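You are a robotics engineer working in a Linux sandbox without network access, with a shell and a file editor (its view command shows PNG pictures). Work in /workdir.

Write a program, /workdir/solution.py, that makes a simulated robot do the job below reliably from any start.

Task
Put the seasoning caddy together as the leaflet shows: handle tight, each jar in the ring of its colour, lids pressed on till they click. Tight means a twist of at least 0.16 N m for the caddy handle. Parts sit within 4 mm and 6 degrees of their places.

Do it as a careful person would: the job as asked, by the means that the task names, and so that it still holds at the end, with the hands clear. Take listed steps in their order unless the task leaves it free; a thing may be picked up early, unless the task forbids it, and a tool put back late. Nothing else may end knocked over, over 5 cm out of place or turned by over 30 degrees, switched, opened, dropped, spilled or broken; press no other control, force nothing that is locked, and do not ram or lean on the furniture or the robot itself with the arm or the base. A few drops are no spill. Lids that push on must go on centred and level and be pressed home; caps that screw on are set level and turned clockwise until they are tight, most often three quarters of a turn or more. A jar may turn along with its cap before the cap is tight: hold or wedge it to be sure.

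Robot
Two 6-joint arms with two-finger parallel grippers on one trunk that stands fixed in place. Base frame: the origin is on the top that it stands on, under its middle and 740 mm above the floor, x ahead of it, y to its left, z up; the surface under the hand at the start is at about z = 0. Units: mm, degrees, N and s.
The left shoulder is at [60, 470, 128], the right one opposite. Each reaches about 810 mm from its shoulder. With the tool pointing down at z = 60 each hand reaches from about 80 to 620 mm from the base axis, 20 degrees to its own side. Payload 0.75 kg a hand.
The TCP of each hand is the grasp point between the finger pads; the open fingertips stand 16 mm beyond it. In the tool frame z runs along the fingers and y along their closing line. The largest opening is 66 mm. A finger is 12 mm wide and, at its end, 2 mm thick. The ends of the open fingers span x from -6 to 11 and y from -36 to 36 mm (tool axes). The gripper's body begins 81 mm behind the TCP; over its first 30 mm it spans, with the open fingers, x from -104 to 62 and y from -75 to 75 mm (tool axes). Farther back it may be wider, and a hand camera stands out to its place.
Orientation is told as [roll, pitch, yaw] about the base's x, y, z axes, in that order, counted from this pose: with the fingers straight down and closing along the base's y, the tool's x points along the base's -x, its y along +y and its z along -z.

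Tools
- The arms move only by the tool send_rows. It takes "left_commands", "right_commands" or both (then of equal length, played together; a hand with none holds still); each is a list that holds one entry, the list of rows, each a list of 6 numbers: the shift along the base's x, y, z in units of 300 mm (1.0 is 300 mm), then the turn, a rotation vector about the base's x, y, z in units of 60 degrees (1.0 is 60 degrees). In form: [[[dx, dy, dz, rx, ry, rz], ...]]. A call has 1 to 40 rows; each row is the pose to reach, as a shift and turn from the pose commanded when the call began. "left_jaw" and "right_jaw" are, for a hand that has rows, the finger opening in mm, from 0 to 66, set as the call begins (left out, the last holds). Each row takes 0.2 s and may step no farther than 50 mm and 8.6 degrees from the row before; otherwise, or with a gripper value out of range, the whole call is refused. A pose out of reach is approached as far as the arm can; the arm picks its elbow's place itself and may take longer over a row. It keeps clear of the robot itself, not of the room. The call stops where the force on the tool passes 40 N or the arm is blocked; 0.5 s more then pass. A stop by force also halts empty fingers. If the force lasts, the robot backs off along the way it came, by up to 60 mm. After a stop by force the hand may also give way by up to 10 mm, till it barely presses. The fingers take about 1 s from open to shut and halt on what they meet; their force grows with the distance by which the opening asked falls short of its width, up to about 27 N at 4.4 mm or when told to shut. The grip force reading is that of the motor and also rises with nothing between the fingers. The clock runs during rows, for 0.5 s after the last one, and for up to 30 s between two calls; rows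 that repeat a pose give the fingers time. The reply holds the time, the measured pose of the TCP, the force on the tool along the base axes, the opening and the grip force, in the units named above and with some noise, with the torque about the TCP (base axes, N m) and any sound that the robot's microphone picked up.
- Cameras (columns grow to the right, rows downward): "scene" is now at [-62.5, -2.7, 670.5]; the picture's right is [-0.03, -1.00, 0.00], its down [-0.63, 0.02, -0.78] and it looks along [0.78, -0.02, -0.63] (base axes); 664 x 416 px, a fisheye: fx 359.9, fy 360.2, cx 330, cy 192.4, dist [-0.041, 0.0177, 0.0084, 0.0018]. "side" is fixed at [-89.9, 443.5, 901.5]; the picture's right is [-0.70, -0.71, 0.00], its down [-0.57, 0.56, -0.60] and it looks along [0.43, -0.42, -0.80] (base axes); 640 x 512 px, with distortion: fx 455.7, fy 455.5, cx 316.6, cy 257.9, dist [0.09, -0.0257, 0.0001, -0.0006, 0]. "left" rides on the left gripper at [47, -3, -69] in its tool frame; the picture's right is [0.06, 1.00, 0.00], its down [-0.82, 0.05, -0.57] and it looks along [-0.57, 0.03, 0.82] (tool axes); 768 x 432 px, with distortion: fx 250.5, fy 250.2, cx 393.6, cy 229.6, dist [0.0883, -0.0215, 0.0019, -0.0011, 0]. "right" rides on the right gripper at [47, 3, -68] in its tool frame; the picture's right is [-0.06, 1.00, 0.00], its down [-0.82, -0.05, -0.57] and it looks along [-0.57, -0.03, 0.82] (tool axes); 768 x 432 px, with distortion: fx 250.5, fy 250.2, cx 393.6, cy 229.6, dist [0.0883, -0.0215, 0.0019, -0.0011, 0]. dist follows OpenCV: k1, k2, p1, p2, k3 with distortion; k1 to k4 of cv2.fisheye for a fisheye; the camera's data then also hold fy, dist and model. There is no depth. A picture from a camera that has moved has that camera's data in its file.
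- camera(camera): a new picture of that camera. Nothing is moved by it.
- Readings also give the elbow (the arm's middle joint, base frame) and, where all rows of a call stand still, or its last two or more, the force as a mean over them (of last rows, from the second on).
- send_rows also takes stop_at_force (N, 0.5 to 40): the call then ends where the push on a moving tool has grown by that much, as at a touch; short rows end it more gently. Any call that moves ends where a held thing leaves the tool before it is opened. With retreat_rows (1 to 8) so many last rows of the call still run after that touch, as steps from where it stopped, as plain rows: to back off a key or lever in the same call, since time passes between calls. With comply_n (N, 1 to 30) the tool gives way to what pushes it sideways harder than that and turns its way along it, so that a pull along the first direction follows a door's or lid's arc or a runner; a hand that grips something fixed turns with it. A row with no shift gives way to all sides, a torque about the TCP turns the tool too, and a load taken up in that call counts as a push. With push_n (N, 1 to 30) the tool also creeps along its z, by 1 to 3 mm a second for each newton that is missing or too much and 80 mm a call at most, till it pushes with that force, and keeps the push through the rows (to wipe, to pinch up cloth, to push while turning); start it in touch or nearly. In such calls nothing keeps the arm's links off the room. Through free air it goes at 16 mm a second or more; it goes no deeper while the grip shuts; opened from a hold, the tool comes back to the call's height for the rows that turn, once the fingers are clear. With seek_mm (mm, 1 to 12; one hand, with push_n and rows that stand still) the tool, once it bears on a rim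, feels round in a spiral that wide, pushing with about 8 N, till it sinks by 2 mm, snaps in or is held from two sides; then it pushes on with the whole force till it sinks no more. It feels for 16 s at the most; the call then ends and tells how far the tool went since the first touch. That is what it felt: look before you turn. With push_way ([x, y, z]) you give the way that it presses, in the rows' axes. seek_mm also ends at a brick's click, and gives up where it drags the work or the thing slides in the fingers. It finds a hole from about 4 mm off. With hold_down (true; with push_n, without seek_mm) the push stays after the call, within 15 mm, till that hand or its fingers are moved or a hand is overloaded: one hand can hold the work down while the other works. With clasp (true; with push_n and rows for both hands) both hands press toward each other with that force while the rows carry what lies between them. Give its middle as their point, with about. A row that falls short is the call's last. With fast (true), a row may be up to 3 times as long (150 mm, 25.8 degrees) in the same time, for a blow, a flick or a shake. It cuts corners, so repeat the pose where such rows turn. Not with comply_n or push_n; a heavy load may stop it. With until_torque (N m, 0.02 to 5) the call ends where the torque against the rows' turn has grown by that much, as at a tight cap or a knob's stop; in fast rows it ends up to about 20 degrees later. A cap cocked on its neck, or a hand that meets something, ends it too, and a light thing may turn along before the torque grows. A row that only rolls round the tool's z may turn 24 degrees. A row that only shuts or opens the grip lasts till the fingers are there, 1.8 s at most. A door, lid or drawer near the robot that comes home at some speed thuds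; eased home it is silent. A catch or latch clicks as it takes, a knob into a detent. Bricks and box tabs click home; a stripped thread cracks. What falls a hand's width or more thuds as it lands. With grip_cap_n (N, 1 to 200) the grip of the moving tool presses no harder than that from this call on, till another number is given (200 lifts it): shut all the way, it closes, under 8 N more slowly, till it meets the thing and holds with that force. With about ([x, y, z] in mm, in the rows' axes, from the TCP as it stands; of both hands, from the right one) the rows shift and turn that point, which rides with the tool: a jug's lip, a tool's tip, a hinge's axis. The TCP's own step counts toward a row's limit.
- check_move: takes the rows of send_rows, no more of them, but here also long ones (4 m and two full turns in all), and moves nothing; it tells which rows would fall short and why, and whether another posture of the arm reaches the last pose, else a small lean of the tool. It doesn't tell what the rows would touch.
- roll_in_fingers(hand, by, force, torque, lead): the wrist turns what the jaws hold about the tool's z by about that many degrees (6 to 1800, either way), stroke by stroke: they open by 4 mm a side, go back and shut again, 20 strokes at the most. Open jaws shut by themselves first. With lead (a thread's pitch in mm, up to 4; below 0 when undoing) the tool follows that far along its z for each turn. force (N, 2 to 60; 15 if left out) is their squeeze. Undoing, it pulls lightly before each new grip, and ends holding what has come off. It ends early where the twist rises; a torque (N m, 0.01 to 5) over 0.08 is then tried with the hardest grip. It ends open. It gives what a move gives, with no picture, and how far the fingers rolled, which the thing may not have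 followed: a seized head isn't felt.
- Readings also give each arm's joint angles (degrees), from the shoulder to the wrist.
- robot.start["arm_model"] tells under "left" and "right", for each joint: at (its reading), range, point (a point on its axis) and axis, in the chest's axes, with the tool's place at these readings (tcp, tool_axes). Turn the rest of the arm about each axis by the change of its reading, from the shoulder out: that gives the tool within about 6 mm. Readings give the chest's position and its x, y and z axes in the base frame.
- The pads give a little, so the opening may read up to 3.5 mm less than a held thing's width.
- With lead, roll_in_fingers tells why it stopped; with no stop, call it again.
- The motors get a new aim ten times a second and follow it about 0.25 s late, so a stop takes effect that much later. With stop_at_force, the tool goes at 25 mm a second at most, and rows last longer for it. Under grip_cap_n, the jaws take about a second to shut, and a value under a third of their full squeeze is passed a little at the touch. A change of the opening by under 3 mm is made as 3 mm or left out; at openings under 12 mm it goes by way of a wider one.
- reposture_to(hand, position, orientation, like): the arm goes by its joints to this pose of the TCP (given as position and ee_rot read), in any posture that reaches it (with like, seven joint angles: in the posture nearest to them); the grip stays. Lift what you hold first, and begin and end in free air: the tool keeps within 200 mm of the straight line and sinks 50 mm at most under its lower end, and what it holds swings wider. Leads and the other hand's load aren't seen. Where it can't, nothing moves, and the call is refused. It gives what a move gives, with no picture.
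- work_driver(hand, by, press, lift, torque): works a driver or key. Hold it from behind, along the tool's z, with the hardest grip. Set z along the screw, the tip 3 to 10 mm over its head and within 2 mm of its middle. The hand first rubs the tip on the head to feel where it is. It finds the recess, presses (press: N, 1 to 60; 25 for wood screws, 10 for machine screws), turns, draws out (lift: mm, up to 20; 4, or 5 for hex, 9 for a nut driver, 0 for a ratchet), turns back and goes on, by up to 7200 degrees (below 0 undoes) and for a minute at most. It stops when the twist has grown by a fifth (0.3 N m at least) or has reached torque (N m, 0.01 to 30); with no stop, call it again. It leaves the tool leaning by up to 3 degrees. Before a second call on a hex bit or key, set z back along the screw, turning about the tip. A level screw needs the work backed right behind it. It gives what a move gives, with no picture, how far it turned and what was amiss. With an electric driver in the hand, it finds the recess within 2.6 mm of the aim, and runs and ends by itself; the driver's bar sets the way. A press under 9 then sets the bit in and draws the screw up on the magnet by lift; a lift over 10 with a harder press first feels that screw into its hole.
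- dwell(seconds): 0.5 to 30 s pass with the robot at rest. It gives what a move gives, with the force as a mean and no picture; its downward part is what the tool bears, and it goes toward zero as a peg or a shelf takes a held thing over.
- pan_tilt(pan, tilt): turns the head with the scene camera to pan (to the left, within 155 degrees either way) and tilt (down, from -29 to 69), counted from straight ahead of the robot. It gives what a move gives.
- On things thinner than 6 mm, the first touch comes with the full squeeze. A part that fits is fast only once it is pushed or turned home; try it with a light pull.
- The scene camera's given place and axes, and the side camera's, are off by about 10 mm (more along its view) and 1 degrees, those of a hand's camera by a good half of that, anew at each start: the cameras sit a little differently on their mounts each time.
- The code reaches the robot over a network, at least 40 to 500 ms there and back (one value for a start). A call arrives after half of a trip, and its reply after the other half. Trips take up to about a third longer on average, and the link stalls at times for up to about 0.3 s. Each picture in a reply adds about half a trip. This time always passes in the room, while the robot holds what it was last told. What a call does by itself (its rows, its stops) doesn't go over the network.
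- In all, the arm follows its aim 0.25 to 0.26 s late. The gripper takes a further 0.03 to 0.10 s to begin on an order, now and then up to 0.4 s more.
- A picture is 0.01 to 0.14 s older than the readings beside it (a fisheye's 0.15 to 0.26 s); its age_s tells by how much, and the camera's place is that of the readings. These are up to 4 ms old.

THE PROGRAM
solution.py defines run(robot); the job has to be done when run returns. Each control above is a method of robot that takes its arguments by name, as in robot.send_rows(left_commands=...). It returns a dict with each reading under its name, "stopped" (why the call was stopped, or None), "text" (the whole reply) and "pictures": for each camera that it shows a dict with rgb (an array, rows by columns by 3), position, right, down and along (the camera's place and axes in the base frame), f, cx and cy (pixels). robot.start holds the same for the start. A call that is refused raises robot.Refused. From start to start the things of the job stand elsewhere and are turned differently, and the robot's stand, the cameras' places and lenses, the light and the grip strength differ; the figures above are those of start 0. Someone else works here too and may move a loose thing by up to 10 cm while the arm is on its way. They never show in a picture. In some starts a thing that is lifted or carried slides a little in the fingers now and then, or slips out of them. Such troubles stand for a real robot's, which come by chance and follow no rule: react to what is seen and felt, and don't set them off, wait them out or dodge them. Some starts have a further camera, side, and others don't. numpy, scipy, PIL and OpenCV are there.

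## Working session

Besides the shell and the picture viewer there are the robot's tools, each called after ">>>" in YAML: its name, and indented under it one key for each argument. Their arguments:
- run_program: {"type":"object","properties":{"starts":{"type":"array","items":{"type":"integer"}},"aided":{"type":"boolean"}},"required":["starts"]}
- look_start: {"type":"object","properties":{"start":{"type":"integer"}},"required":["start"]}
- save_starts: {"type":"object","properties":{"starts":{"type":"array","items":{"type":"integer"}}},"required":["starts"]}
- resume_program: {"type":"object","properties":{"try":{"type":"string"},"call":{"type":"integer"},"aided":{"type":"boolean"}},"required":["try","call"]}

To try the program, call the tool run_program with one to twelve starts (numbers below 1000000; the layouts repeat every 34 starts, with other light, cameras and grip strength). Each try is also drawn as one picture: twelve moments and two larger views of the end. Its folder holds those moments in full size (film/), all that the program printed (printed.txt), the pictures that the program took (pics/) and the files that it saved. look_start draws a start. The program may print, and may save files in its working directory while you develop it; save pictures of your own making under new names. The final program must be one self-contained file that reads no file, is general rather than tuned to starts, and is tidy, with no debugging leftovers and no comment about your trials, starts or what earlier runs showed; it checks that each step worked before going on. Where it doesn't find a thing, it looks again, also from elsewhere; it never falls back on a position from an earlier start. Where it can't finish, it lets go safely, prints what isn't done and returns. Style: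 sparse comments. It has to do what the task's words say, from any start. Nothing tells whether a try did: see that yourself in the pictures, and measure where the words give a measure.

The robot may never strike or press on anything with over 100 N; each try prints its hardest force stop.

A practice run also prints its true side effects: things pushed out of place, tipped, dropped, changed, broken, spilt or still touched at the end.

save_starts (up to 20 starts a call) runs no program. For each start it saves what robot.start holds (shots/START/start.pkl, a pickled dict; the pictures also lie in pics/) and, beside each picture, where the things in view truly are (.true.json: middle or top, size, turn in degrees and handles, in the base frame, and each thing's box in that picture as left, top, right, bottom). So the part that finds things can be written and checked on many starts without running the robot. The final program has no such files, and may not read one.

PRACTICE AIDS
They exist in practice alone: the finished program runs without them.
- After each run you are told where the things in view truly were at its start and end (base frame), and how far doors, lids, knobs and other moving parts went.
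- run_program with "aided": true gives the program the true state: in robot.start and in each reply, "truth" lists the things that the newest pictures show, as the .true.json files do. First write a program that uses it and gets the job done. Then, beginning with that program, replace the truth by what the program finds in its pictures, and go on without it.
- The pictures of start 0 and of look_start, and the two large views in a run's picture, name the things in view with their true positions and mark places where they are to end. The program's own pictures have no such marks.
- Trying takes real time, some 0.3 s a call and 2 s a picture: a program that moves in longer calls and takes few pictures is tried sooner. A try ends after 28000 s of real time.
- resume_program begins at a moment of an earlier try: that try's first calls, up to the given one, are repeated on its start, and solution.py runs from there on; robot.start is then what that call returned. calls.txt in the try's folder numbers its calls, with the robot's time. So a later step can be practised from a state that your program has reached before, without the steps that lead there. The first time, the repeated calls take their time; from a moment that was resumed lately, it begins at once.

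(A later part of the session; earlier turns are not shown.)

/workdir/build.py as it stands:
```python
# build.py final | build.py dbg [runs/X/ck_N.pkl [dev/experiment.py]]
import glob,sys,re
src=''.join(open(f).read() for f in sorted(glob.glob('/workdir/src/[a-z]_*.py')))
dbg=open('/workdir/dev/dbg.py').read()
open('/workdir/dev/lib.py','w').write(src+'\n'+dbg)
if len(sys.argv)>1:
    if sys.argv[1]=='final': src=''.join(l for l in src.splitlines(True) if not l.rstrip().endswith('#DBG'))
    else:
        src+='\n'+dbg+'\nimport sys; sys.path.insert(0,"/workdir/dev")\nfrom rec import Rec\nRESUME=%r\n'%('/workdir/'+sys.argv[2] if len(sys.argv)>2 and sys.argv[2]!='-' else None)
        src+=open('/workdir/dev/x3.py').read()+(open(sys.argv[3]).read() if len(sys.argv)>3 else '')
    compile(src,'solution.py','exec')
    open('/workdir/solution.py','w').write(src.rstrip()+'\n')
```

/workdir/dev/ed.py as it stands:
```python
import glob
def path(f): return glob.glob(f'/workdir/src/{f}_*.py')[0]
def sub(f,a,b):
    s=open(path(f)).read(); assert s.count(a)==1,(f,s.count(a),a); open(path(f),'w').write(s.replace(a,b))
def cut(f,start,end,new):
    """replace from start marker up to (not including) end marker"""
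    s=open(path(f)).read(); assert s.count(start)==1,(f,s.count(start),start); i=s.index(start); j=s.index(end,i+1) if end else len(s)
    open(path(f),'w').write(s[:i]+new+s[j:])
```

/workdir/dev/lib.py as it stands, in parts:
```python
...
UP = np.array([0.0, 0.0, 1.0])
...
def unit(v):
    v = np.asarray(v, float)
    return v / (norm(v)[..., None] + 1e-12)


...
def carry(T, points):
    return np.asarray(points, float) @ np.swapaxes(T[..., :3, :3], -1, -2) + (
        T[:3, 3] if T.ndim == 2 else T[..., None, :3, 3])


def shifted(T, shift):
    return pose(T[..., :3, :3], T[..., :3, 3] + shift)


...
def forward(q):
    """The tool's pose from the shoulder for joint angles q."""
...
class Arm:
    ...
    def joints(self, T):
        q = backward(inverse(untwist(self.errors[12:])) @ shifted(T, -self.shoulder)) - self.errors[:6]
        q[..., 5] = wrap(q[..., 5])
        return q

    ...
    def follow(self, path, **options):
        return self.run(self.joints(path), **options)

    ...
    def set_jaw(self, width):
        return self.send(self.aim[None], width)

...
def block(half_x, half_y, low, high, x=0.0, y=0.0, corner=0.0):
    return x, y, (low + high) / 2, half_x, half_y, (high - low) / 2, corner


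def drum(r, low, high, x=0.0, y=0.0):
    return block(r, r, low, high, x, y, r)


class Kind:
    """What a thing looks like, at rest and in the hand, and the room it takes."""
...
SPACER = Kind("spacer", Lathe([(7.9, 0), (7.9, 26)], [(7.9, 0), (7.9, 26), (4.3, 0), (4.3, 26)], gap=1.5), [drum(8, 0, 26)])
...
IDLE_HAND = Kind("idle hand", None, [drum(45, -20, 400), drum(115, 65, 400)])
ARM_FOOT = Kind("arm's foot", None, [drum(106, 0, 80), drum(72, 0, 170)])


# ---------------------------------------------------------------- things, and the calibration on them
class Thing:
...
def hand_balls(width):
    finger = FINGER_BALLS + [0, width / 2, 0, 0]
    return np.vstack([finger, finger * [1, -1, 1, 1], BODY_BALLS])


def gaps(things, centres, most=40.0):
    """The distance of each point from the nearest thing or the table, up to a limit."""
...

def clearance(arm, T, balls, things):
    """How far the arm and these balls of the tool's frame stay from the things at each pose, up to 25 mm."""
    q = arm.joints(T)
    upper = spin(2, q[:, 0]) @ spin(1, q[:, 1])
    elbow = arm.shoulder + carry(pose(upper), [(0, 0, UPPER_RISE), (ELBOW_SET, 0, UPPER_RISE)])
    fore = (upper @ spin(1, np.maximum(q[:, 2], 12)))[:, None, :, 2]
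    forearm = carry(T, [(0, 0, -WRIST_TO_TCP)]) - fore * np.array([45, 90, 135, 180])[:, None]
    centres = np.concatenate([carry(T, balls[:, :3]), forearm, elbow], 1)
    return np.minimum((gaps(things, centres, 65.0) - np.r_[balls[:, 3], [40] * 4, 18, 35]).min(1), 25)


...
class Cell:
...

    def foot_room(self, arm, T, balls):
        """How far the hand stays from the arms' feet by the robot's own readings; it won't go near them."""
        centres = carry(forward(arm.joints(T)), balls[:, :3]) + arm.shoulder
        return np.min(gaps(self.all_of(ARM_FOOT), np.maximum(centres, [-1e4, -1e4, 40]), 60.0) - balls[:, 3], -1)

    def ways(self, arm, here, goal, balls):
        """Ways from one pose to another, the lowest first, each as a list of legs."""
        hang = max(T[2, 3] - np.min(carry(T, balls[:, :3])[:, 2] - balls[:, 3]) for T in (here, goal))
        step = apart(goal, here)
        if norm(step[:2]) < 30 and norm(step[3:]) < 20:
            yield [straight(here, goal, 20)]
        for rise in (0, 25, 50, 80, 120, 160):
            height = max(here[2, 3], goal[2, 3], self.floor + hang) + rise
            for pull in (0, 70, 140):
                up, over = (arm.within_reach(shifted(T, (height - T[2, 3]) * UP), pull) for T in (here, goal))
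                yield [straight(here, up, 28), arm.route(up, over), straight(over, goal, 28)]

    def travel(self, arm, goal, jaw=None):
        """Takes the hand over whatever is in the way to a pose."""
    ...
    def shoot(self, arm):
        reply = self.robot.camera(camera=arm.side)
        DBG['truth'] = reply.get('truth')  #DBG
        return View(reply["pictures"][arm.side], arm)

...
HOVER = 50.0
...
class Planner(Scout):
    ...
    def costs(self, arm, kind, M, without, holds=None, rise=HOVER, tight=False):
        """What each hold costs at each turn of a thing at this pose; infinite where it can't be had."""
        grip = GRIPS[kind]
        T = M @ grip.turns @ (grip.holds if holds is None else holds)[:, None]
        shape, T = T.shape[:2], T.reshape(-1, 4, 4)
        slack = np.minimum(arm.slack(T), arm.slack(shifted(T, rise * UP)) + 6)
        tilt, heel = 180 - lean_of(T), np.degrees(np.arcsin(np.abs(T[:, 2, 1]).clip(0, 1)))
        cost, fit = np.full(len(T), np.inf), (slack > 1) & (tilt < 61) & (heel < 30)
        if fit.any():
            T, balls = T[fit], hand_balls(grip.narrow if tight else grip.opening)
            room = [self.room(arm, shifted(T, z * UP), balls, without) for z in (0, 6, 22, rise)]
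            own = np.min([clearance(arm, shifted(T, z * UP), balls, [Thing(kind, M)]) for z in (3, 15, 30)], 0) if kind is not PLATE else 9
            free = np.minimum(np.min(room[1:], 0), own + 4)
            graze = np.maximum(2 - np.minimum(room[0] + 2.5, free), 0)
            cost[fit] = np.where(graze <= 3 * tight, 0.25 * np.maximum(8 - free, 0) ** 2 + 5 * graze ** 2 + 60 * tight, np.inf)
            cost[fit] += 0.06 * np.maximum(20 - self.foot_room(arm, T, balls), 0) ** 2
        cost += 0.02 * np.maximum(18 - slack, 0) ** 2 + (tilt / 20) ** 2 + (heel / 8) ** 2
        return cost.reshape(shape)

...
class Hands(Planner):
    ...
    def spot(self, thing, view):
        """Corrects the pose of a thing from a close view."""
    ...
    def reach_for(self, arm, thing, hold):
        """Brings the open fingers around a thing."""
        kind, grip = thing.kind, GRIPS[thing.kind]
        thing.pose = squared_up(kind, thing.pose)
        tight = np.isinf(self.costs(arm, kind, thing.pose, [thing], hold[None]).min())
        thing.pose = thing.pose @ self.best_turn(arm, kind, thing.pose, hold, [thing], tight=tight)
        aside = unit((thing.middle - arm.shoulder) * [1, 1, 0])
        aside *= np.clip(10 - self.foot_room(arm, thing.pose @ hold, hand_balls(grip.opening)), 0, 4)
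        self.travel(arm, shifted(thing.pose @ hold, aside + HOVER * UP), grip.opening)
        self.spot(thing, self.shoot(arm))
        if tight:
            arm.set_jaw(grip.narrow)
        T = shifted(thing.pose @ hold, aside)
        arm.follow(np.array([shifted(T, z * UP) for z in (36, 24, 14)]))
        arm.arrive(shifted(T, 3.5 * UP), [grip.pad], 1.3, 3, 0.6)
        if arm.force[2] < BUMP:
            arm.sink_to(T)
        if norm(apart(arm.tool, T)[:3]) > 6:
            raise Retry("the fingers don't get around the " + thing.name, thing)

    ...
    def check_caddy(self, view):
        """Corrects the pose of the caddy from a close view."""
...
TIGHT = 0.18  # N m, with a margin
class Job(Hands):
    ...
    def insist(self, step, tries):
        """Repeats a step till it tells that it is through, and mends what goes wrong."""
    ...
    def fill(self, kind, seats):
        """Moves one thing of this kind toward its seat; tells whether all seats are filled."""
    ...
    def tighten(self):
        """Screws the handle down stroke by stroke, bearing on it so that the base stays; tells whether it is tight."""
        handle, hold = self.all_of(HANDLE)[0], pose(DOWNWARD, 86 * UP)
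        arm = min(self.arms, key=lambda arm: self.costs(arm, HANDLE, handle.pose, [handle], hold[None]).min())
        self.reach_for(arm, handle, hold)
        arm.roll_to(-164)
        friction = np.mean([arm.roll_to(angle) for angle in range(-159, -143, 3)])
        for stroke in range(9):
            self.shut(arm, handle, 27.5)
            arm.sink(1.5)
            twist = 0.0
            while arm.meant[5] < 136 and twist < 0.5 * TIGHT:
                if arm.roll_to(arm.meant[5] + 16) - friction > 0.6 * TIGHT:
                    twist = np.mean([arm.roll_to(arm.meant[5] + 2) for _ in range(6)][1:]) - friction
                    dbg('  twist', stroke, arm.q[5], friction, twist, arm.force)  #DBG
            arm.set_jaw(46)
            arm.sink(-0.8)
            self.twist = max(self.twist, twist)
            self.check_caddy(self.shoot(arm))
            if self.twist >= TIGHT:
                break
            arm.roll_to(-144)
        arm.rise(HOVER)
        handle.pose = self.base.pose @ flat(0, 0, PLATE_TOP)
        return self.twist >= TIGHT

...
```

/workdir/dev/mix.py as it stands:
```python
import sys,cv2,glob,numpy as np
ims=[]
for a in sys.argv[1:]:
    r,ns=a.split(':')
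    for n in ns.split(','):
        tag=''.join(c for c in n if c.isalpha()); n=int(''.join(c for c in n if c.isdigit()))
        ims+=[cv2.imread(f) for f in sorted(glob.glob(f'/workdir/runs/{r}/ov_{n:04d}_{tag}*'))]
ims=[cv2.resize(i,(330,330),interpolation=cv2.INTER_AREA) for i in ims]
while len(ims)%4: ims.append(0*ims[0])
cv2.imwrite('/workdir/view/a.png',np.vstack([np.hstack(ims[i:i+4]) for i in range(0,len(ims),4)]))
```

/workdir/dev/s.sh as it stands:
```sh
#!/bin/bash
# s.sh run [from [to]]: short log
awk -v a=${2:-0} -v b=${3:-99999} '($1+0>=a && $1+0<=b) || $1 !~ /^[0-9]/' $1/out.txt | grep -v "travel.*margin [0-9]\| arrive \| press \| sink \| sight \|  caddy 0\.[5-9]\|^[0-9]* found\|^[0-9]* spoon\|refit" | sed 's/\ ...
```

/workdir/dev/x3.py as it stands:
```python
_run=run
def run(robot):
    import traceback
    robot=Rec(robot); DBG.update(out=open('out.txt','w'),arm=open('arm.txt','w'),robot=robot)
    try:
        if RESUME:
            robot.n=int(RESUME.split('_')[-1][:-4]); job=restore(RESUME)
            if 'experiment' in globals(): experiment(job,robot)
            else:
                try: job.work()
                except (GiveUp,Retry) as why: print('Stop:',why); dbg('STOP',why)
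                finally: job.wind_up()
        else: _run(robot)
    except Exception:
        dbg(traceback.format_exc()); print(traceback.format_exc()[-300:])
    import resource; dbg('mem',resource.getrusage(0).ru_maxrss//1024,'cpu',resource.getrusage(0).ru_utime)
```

```bash
cd /workdir && cat > dev/e27.py <<'E'
from ed import *
sub('d','''ARM_FOOT = Kind("arm's foot", None, [drum(106, 0, 80), drum(72, 0, 170)])
''','''ARM_FOOT = Kind("arm's foot", None, [drum(106, 0, 80), drum(72, 0, 170)])
FOOT_ZONE = Kind("zone that an arm shuns", None, [block(110, 110, 0, 82, corner=90), drum(78, 0, 170)])
''')
cut('g',"    def foot_room(self","    def ways(self","")
sub('f',"def clearance(arm",'''def foot_room(arm, T, width):
    """How far the hand stays from the zone around the arm's foot, by the robot's own readings."""
    balls = hand_balls(width)
    centres = np.maximum(carry(forward(arm.joints(T)), balls[:, :3]) + arm.shoulder * UP, [-1e4, -1e4, 40])
    return np.min(gaps([Thing(FOOT_ZONE, np.eye(4))], centres, 60.0) - balls[:, 3], -1)


def clearance(arm''')
sub('j',"cost[fit] += 0.06 * np.maximum(20 - self.foot_room(arm, T, balls), 0) ** 2","cost[fit] += 0.15 * np.maximum(10 - foot_room(arm, T, grip.narrow), 0) ** 2")
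cut('j',"        aside = unit((thing.middle","        arm.follow(np.array([shifted(T, z * UP) for z in (36",'''        T, out = thing.pose @ hold, unit((thing.middle - arm.shoulder) * [1, 1, 0])
        aside = np.clip(8 - foot_room(arm, T, grip.opening), 0, 25)
        self.travel(arm, shifted(T, aside * out + HOVER * UP), grip.opening)
        self.spot(thing, self.shoot(arm))
        T = thing.pose @ hold
        if tight or aside > 2:
            arm.set_jaw(grip.narrow)
            T = shifted(T, np.clip(6 - foot_room(arm, T, grip.narrow), 0, 4) * (out - T[:3, 1] * (out @ T[:3, 1])) * [1, 1, 0])
''')
E
python3 dev/e27.py; python3 build.py dbg runs/033_start61/ck_147.pkl; cat > dev/x21.py <<'E'
def experiment(job,robot):
    job.insist(lambda: job.fill(SPACER, job.kept[SPACER]), 12)
E
python3 build.py dbg runs/033_start61/ck_147.pkl dev/x21.py; W=190 dev/s.sh runs/033_start48 433 452; awk '$1>=436 && $1<=441' runs/033_start48/arm.txt | cut -c1-200;  W=190 dev/s.sh runs/033_start62 204 235 | grep -v sink; grep -h 'found handle' runs/033_start62/out.txt; grep -h twist runs/033_start{48,60}/out.txt
```

```text
433 spot jar 0.73 [0 0.7 0 0 0 0] T[-4.1 -1 0] tilt 0/0
433 DONE jar [0 0.7 0] 417.60 654.10
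433 plan jar [512 -345 33.1] 0.01 right hold 4 cost 0.00 0.00 0.00 to [336 -75.6 18] 0.00 True
435 spot jar 0.55 [-1.4 -3.2 0 0 0 0] T[-3.9 5.8 0.1] tilt 0/0
440 RETRY the fingers missed the jar
449 plan jar [335 -274 43.8] 0.01 right hold 3 cost 1.28 1.14 0.00 to [252 -72.9 18] 0.00 True
451 spot jar 0.77 [-0.5 -0.3 -0.7 0 0 0] T[-5.2 -0.7 0.1] tilt 0/0
436 right 3 learn 1.00 miss [-2.9 0.5 0.7 0 -0.3 0] dq [1.6 -7.4 10.8 -0.5 -6.4 1.1] q [14.2 25.1 84.0 2.5 69.0 44.6] F [0.4 0.6 1.6] w 65.30 
437 right 5 learn 0.90 miss [1.9 0.5 1.7 0 0 0.2] dq [0 2.8 -8.0 0 5.5 -1.9] q [14.0 26.8 83.2 2.5 68.5 44.3] F [-0.6 0.1 7.6] w 65.70 
438 right 5 learn 0.45 miss [1.3 0.6 1.2 0.1 -0.1 -0.2] dq [0 1.1 -4.3 0.7 2.3 1.8] q [14.0 26.6 83.5 2.6 68.2 44.7] F [-1.8 1.1 10.1] w 65.70 
439 right 2 learn 0.00 miss [1.3 0.5 4.7 0.1 -0.3 0] dq [0 -3.1 -4.3 0.4 3.8 -0.2] q [14.0 26.5 83.8 2.6 67.8 44.7] F [2.1 1.1 14.1] w 65.70 
440 right 1 learn 0.00 miss [1.0 -0.9 2.3 -0.1 -0.1 -0.1] dq [-1.0 -0.9 -3.3 -1.1 3.3 0.5] q [13.9 26.7 83.9 2.4 67.7 44.7] F [0.2 0 12.5] w 7.60 
441 right 1 learn 0.00 miss [-0.4 -3.6 1.5 -0.2 0.2 -0.3] dq [-3.5 -1.6 -0.5 -1.6 4.9 0.2] q [13.6 26.5 83.8 2.3 68.2 44.8] F [-2.0 -0.6 7.4] w 6.90 
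204 spot plate 0.61 [0.1 -1.1 0.6 0 0 0] T[-2 1.1 0.3] tilt 0/0 yaw 0.1
204 DONE plate [0.1 -1.1 0.6] 358.80 197.70
204 plan handle [303 381 54.9] 0.01 left hold 7 cost 10.12 5.06 5.06 to [260 15.2 53.7] 0.00 True
206 spot handle -0.01 [-6.5 9.1 0.1 0 0 0] T[-5.1 -25.8 33] tilt 0/85
206 RETRY the handle is not where it was thought to be
215 plan handle [300 417 21.4] 85.52 left hold 8 cost 71.74 61.28 5.06 to [260 15.2 53.7] 0.00 True
218 spot handle 0.83 [0.1 0.1 0 -0.9 -0.2 0.3] T[-2.5 1.3 -1.4] tilt 86/85
224 closed 10.50 [0.5 -0.1 0.4 0 0.1 0.1]
227 load 10.50 0.82 48 [0.9 0.1 0.1 0 0 0.1] 0.83 49 [0.8 0.1 0 0 0.3 0.1] T[-1.3 0.7 -0.5] tilt 0/1
235 probe [0 0] [1.3 -0.1 -1.1]
82 found handle None 0.40 [303 381 54.9] 0.01
215 found handle None 0.85 [300 417 21.4] 85.52
384   twist 4 154.79 0.07 0.20 [1.7 3.2 4.5]
381   twist 4 155.17 0.06 0.19 [1.9 0.3 5.5]
```

>>> resume_program:
  try: "033_start61"
  call: 147
  aided: true

```text
start 61: the program ran to its end; ended at 301 s after 25 calls; force stops 0; side effects: none; picture: runs/035_start61/film.png
truly, at the start (base frame, mm): caddy base middle [304.0, -16.0, 31.0], turned -81.0 degrees; brass spacer middle [167.0, 387.0, 8.0], turned 92.0 degrees; brass spacer middle [484.0, 167.0, 13.0], turned 76.0 degrees; brass spacer middle [453.0, 84.0, 13.0], turned 74.0 degrees; brass spacer middle [437.0, 254.0, 23.0], turned -137.0 degrees; jar holder plate middle [300.0, 250.0, 23.0], turned 7.0 degrees; chilli flake jar middle [340.0, -192.0, 43.0], turned -90.0 degrees; seasoning spoon middle [420.0, -210.0, 65.0], turned -90.0 degrees; sugar jar middle [340.0, -274.0, 43.0], turned -90.0 degrees; seasoning spoon middle [420.0, -280.0, 65.0], turned -90.0 degrees; peanut jar middle [340.0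, -356.0, 43.0], turned -90.0 degrees; seasoning spoon middle [420.0, -350.0, 65.0], turned -90.0 degrees; green chilli jar middle [371.0, -470.0, 43.0], turned 179.0 degrees; seasoning spoon middle [420.0, -420.0, 65.0], turned -90.0 degrees; caddy handle middle [454.0, 347.0, 19.0], turned 21.0 degrees; jar lid middle [215.0, -196.0, 23.0], turned -171.0 degrees
truly, at the end (base frame, mm): caddy base middle [303.0, -16.0, 31.0], turned -80.0 degrees; brass spacer middle [210.0, 50.0, 31.0], turned 94.0 degrees; brass spacer middle [395.0, -82.0, 31.0], turned 54.0 degrees; brass spacer middle [369.0, 75.0, 31.0], turned 69.0 degrees; brass spacer middle [238.0, -109.0, 31.0], turned -170.0 degrees; jar holder plate middle [300.0, 250.0, 23.0], turned 7.0 degrees; chilli flake jar middle [340.0, -192.0, 43.0], turned -90.0 degrees; seasoning spoon middle [420.0, -210.0, 65.0], turned -90.0 degrees; sugar jar middle [340.0, -274.0, 43.0], turned -90.0 degrees; seasoning spoon middle [420.0, -280.0, 65.0], turned -90.0 degrees; peanut jar middle [340.0, -356.0, 43.0], turned -90.0 degrees; seasoning spoon middle [420.0, -350.0, 65.0], turned -90.0 degrees; green chilli jar middle [371.0, -470.0, 43.0], turned 179.0 degrees; seasoning spoon middle [420.0, -420.0, 65.0], turned -90.0 degrees; caddy handle middle [454.0, 347.0, 19.0], turned 23.0 degrees; jar lid middle [215.0, -196.0, 23.0], turned -171.0 degrees
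```

```bash
cd /workdir && cat > dev/e28.py <<'E'
from ed import *
sub('k',"""            self.twist = max(self.twist, twist)
            self.check_caddy(self.shoot(arm))
            if self.twist >= TIGHT:
                break
""","""            sure, self.twist = twist > 1.4 * TIGHT or self.twist >= TIGHT, max(self.twist, twist)
            self.check_caddy(self.shoot(arm))
            if sure:
                break
""")
E
python3 dev/e28.py; python3 build.py; grep -h 'spot jar' runs/029*/out.txt runs/03[23]*/out.txt | awk '{print $4}' | sort -n | awk '{a[NR]=$1} END{for(i=1;i<=12;i++) printf a[i]" "; print "... median",a[int(NR/2)],NR}'; grep -H 'spot jar' runs/029*/out.txt runs/03[23]*/out.txt | awk '$4<0.6' | cut -c6-120; cat src/c_view.py | sed -n '95,222p'; python3 dev/mix.py 033_start48:435s,451s
```

```text
0.18 0.38 0.49 0.50 0.52 0.52 0.52 0.53 0.54 0.54 0.55 0.55 ... median 0.68 165
029_start13/out.txt:468   spot jar 0.59 [-0.7 0.3 0 0 0 0] T[-0.1 -2.3 0.2] tilt 0/0
029_start14/out.txt:455   spot jar 0.55 [-1.4 0.6 0.9 0 0 -0.1] T[-5.9 -0.6 0.3] tilt 0/0
029_start16/out.txt:421   spot jar 0.59 [0 0 0.2 0 0 0] T[-3.9 0.4 0] tilt 0/0
029_start16/out.txt:445   spot jar 0.59 [0 -0.1 0.3 0 0 0] T[-2.9 0.8 -0.1] tilt 0/0
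029_start6/out.txt:396   spot jar 0.58 [-0.7 0.2 0.1 0 0 0] T[0.2 2.8 -0.1] tilt 0/0
029_start6/out.txt:459   spot jar 0.57 [-0.4 0.7 0.3 0 0 -0.1] T[1.6 1.8 -0.5] tilt 0/0
029_start7/out.txt:414   spot jar 0.56 [0.4 -1.2 0 0 0 0] T[-3.1 -0.5 0.1] tilt 0/0
029_start9/out.txt:471   spot jar 0.38 [8.8 -3.2 0 0 0 0] T[6.6 -8.5 -4.7] tilt 0/14
032_start51/out.txt:545   spot jar 0.52 [-0.2 2.0 0.1 0 0 0] T[1.4 3.3 -1.2] tilt 0/0
032_start51/out.txt:589   spot jar 0.59 [0.2 0.3 0.5 0 0 0] T[0.2 1.6 0.6] tilt 0/0
032_start52/out.txt:425   spot jar 0.56 [-0.5 2.2 0 0 0 0] T[-0.8 -0.4 -0.8] tilt 0/0
032_start53/out.txt:431   spot jar 0.52 [-0.7 0.5 0.3 0 0 0] T[-0.8 -2.1 0.6] tilt 0/0
032_start53/out.txt:451   spot jar 0.58 [-0.8 0.4 0 0 0 0] T[1.5 -2.5 -0.9] tilt 0/0
032_start56/out.txt:440   spot jar 0.58 [0 0.4 0 0 0 0] T[0.6 -4.6 -0.3] tilt 0/0
032_start56/out.txt:442   spot jar 0.50 [0.2 -0.2 -0.1 0 0 0] T[-2.8 -4.0 -0.6] tilt 0/0
032_start58/out.txt:427   spot jar 0.54 [0 -0.3 0.2 0 0.1 0] T[0.4 0.5 0.4] tilt 0/0
032_start58/out.txt:497   spot jar 0.55 [0.7 -0.3 0.2 0 0 0] T[2.1 0.6 -0.4] tilt 0/0
032_start59/out.txt:384   spot jar 0.54 [-1.2 0.5 0.2 1.2 0.5 1.0] T[6.4 2.7 -1.0] tilt 15/14
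032_start59/out.txt:407   spot jar 0.56 [0.8 -1.0 0 0 0 0] T[3.5 1.9 0.2] tilt 0/0
033_start48/out.txt:435   spot jar 0.55 [-1.4 -3.2 0 0 0 0] T[-3.9 5.8 0.1] tilt 0/0
033_start60/out.txt:387   spot jar 0.53 [-3.1 3.3 0.1 1.5 1.7 -0.9] T[-0.3 -1.1 -3.3] tilt 11/0
033_start62/out.txt:481   spot jar 0.55 [0.1 0 0 0 0 0] T[-1.3 2.6 0.6] tilt 0/0
033_start66/out.txt:412   spot jar 0.52 [4.4 -5.8 0 0.8 1.3 -1.2] T[6.8 -2.8 -4.0] tilt 12/0
033_start66/out.txt:481   spot jar 0.49 [0.6 -0.2 0.2 0 0 0] T[4.9 0.5 -0.3] tilt 0/0
033_start67/out.txt:452   spot jar 0.57 [0.3 -0.8 0 0 0 0] T[-4.7 -2.8 0] tilt 0/0
033_start67/out.txt:454   spot jar 0.18 [8.3 0.9 0 0 0 0] T[-11.9 48.3 0.3] tilt 0/0
033_start67/out.txt:505   spot jar 0.59 [0.1 0.3 0.5 0 0 0] T[-6.0 -2.5 -1.2] tilt 0/0
        return cv2.medianBlur(cv2.medianBlur(self.picture["rgb"], size), size)

    @functools.lru_cache(6)
    def image(self, manner=None):
        """The picture, softened; in the manner "smooth" it is rid of speckles."""
        rgb = self.despeckled if manner == "smooth" else self.picture["rgb"]
        return cv2.GaussianBlur(rgb.astype(np.float32), (0, 0), 0.7)

    def grain(self, uv, manner, blur):
        """The way that edges run at these pixels, as the cosine and sine of twice their normal's angle."""
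        shrink = 2 if blur > 2 else 1
        if (manner, blur) not in self.grains:
            soft = cv2.GaussianBlur(40 * np.log(self.image(manner) + 25), (0, 0), blur)
            gx, gy = (cv2.Sobel(soft, -1, *way)[::shrink, ::shrink] * (blur + 0.7) / 8 for way in ((1, 0), (0, 1)))
            xx, xy, yy = (cv2.transform(g, np.ones((1, 3))) for g in (gx * gx, gx * gy, gy * gy))
            self.grains[manner, blur] = (128 + 127 * cv2.merge([xx - yy, 2 * xy]) / (xx + yy + 3)[..., None]).round().astype(np.uint8)
        return (sample(self.grains[manner, blur], uv / shrink).astype(np.float32) - 128) / 127

    def tint(self, points, manner=None):
        """The logarithms of red to green and of green to blue at these points."""
        uv = self.project(points)
        tint = -np.diff(np.log(sample(self.image(manner), uv) + 8))
        return np.where(self.sees(uv)[..., None], tint, np.nan)


def traced(view, T, points, tangents):
    """Pixel places and normals of edge points at pose T in the camera's frame."""
    uv = view.pixels(carry(T, points))
    along = unit(view.pixels(carry(T, points + 0.2 * tangents)) - uv)
    return uv, along[..., ::-1] * [1, -1]


def find_edges(image, uv, normals, reach):
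    """For each point, the offset along its normal and the strength of the likeliest edge."""
    steps = np.arange(-reach - 1, reach + 1.01, 0.5)
    spots = uv[:, None] + steps[:, None] * normals[:, None]
    aside = 1.2 * normals[:, None, ::-1] * [1, -1]
    profile = sample(image, np.stack([spots - aside, spots, spots + aside])).mean(0)
    rise = 40 * norm(profile[:, 2:] - profile[:, :-2]) / (profile.mean((1, 2))[:, None] + 25)
    steps = steps[1:-1]
    peak = (rise[:, 1:-1] >= rise[:, :-2]) & (rise[:, 1:-1] > rise[:, 2:])
    merit = peak * np.sqrt(rise[:, 1:-1]) * np.exp(-(steps[1:-1] / reach) ** 2)
    i, j = np.arange(len(uv)), merit.argmax(1) + 1
    a, b, c = rise[i, j - 1], rise[i, j], rise[i, j + 1]
    return steps[j] + 0.5 * np.clip(0.5 * (a - c) / (a - 2 * b + c - 1e-9), -1, 1), b * (merit.max(1) > 0)


class Fit:
    """The pose of a shape, fitted to the edges in some views. Spread is the prior on its twist in a frame."""

    def __init__(self, shape, M, views, spread, reaches=(5, 3, 2, 1.5), frame=None, prior=None):
        prior, cameras = M if prior is None else prior, [view.pose for view in views]
        A = np.eye(6)
        if frame is not None:
            A[:3, 3:] = np.radians(np.cross(np.eye(3), frame[:3, 3] - M[:3, 3]).T)
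            A = np.kron(np.eye(2), frame[:3, :3].T) @ A
        stiffness = A.T @ (A / np.square(spread)[:, None])
        for reach in reaches:
            rows = [self.measure(shape, M, view, C, reach) for view, C in zip(views, cameras)]
            J, offsets, strength = (np.concatenate(part) for part in zip(*rows))
            step = np.zeros(6)
            for scale in (0.6, 0.4, 0.3, 0.25):
                miss = offsets - J @ step
                weight = np.clip(strength / 2.5 - 0.2, 0, 1) / (1 + (miss / (scale * reach)) ** 2) ** 2 / 0.5 ** 2
                self.information = J.T @ (J * weight[:, None])
                step = np.linalg.solve(self.information + stiffness, J.T @ (weight * offsets) - stiffness @ apart(M, prior))
            M = pose(turn(step[3:]) @ M[:3, :3], M[:3, 3] + step[:3])
        self.pose, self.count, self.support = M, len(miss), np.sum((np.abs(miss) < 0.6) * np.clip(strength - 0.5, 0, 1))
        self.share = self.support / (self.count + 3)

    @staticmethod
    def measure(shape, M, view, C, reach):
        T = inverse(C) @ M
        points, tangents = shape.edges(inverse(T)[:3, 3])
        uv, normals = traced(view, T, points, tangents)
        seen = view.sees(uv) & view.sees(uv + reach * normals) & view.sees(uv - reach * normals)
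        points, uv, normals = points[seen], uv[seen], normals[seen]
        pull = np.einsum("anb,nb->na", view.pixels(carry(T, points) + 0.1 * C[:3, None, :3]) - uv, normals) / 0.1
        J = np.c_[pull, np.radians(np.cross(points @ M[:3, :3].T, pull))]
        return (J,) + find_edges(view.image(shape.manner), uv, normals, reach)


def outline_score(shape, M, shifts, view, blur):
    """How well edges run along the shape's outline at each shift of its pose, and the share in sight."""
    C = view.pose
    T = inverse(C) @ M
    points, tangents = shape.edges(inverse(T)[:3, 3], coarse=True)
    normals = traced(view, T, points, tangents)[1]
    uv = view.pixels((carry(T, points) + (shifts @ C[:3, :3])[:, None]).astype(np.float32))
    nx, ny = normals.T.astype(np.float32)
    grain, seen = view.grain(uv, shape.manner, blur), view.sees(uv)
    return np.mean(seen * (grain[..., 0] * (nx * nx - ny * ny) + grain[..., 1] * 2 * nx * ny), 1), seen.mean(1)


def grid(half, step):
    line = np.arange(-(half // step), half // step + 1) * step
    return np.array([(x, y, 0.0) for x in line for y in line])


def peaks(shape, poses, views, shifts, blur, count):
    """The best scores and poses, no two alike, among these poses, each tried at all shifts."""
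    score, seen = np.sum([[outline_score(shape, M, shifts, view, blur) for M in poses] for view in views], 0).swapaxes(0, 1)
    score, best = score / (seen + 0.25), []
    ends = carry(np.array(poses), [(0, 0, 0), (0, 20, 60)])[:, None] + shifts[:, None]
    for _ in range(count):
        i, j = np.unravel_index(score.argmax(), score.shape)
        best.append((score[i, j], shifted(poses[i], shifts[j])))
        score[norm(ends - ends[i, j]).max(-1) < 2.9] = -9
    return best


def search(shape, poses, views, shifts, blur):
    return peaks(shape, poses, views, shifts, blur, 1)[0]


def stick_alone(view, M):
    """The view in the shades that best tell a stick, which points away from the camera, from what lies around its tip."""
    tip, back = view.project(carry(M, [(0, 0, 0), (0, 0, 25)]))
    rgb, around = cv2.GaussianBlur(view.image(), (0, 0), 0.8), grid(24, 2)[:, :2]
    around = around[(around[:, 1] < 4) & (np.abs(around[:, 0]) < 19) & ((np.abs(around[:, 0]) > 13) | (around[:, 1] < -12))]
    stick = sample(rgb, np.linspace(tip, back, 8)[3:, None] + [(-3, 0), (0, 0), (3, 0)]).reshape(-1, 3)
    ground = sample(rgb, tip + around)
    contrast = stick.mean(0) - ground.mean(0)
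    weights = np.linalg.solve(np.cov(stick.T) + np.cov(ground.T) + 2 * np.eye(3), contrast)
    shade = 50 + 150 * np.clip((rgb - ground.mean(0)) @ weights / (contrast @ weights + 1e-6), 0, 1)
    return View(dict(view.picture, rgb=np.dstack([shade] * 3).astype(np.uint8)), view.arm)
```

View /workdir/view/a.png

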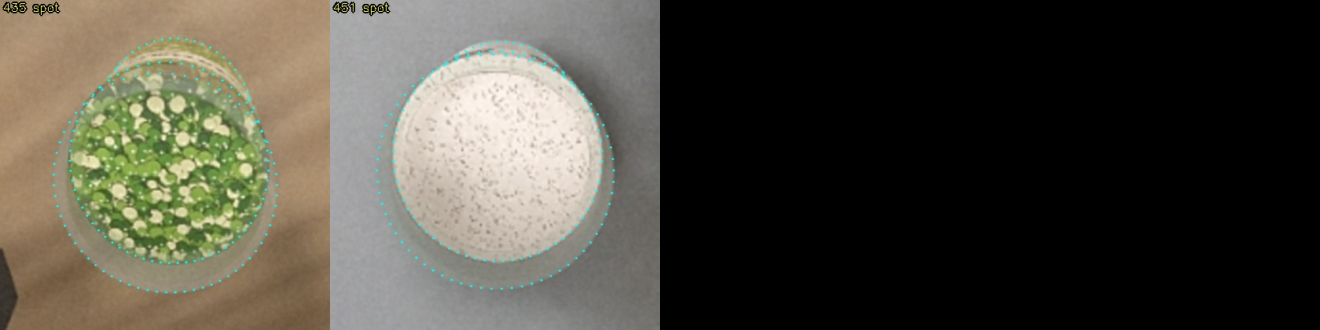

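```bash
cd /workdir && cat build.py && wc -l src/*
```

```text
# build.py final | build.py dbg [runs/X/ck_N.pkl [dev/experiment.py]]
import glob,sys,re
src=''.join(open(f).read() for f in sorted(glob.glob('/workdir/src/[a-z]_*.py')))
dbg=open('/workdir/dev/dbg.py').read()
open('/workdir/dev/lib.py','w').write(src+'\n'+dbg)
if len(sys.argv)>1:
    if sys.argv[1]=='final': src=''.join(l for l in src.splitlines(True) if not l.rstrip().endswith('#DBG'))
    else:
        src+='\n'+dbg+'\nimport sys; sys.path.insert(0,"/workdir/dev")\nfrom rec import Rec\nRESUME=%r\n'%('/workdir/'+sys.argv[2] if len(sys.argv)>2 and sys.argv[2]!='-' else None)
        src+=open('/workdir/dev/x3.py').read()+(open(sys.argv[3]).read() if len(sys.argv)>3 else '')
    compile(src,'solution.py','exec')
    open('/workdir/solution.py','w').write(src.rstrip()+'\n')
  124 src/a_geom.py
  216 src/b_arm.py
  222 src/c_view.py
  181 src/d_shapes.py
   81 src/e_rig.py
   62 src/f_room.py
  131 src/g_cell.py
  167 src/h_find.py
  256 src/i_scout.py
  325 src/j_hands.py
  180 src/k_job.py
 1945 total
```

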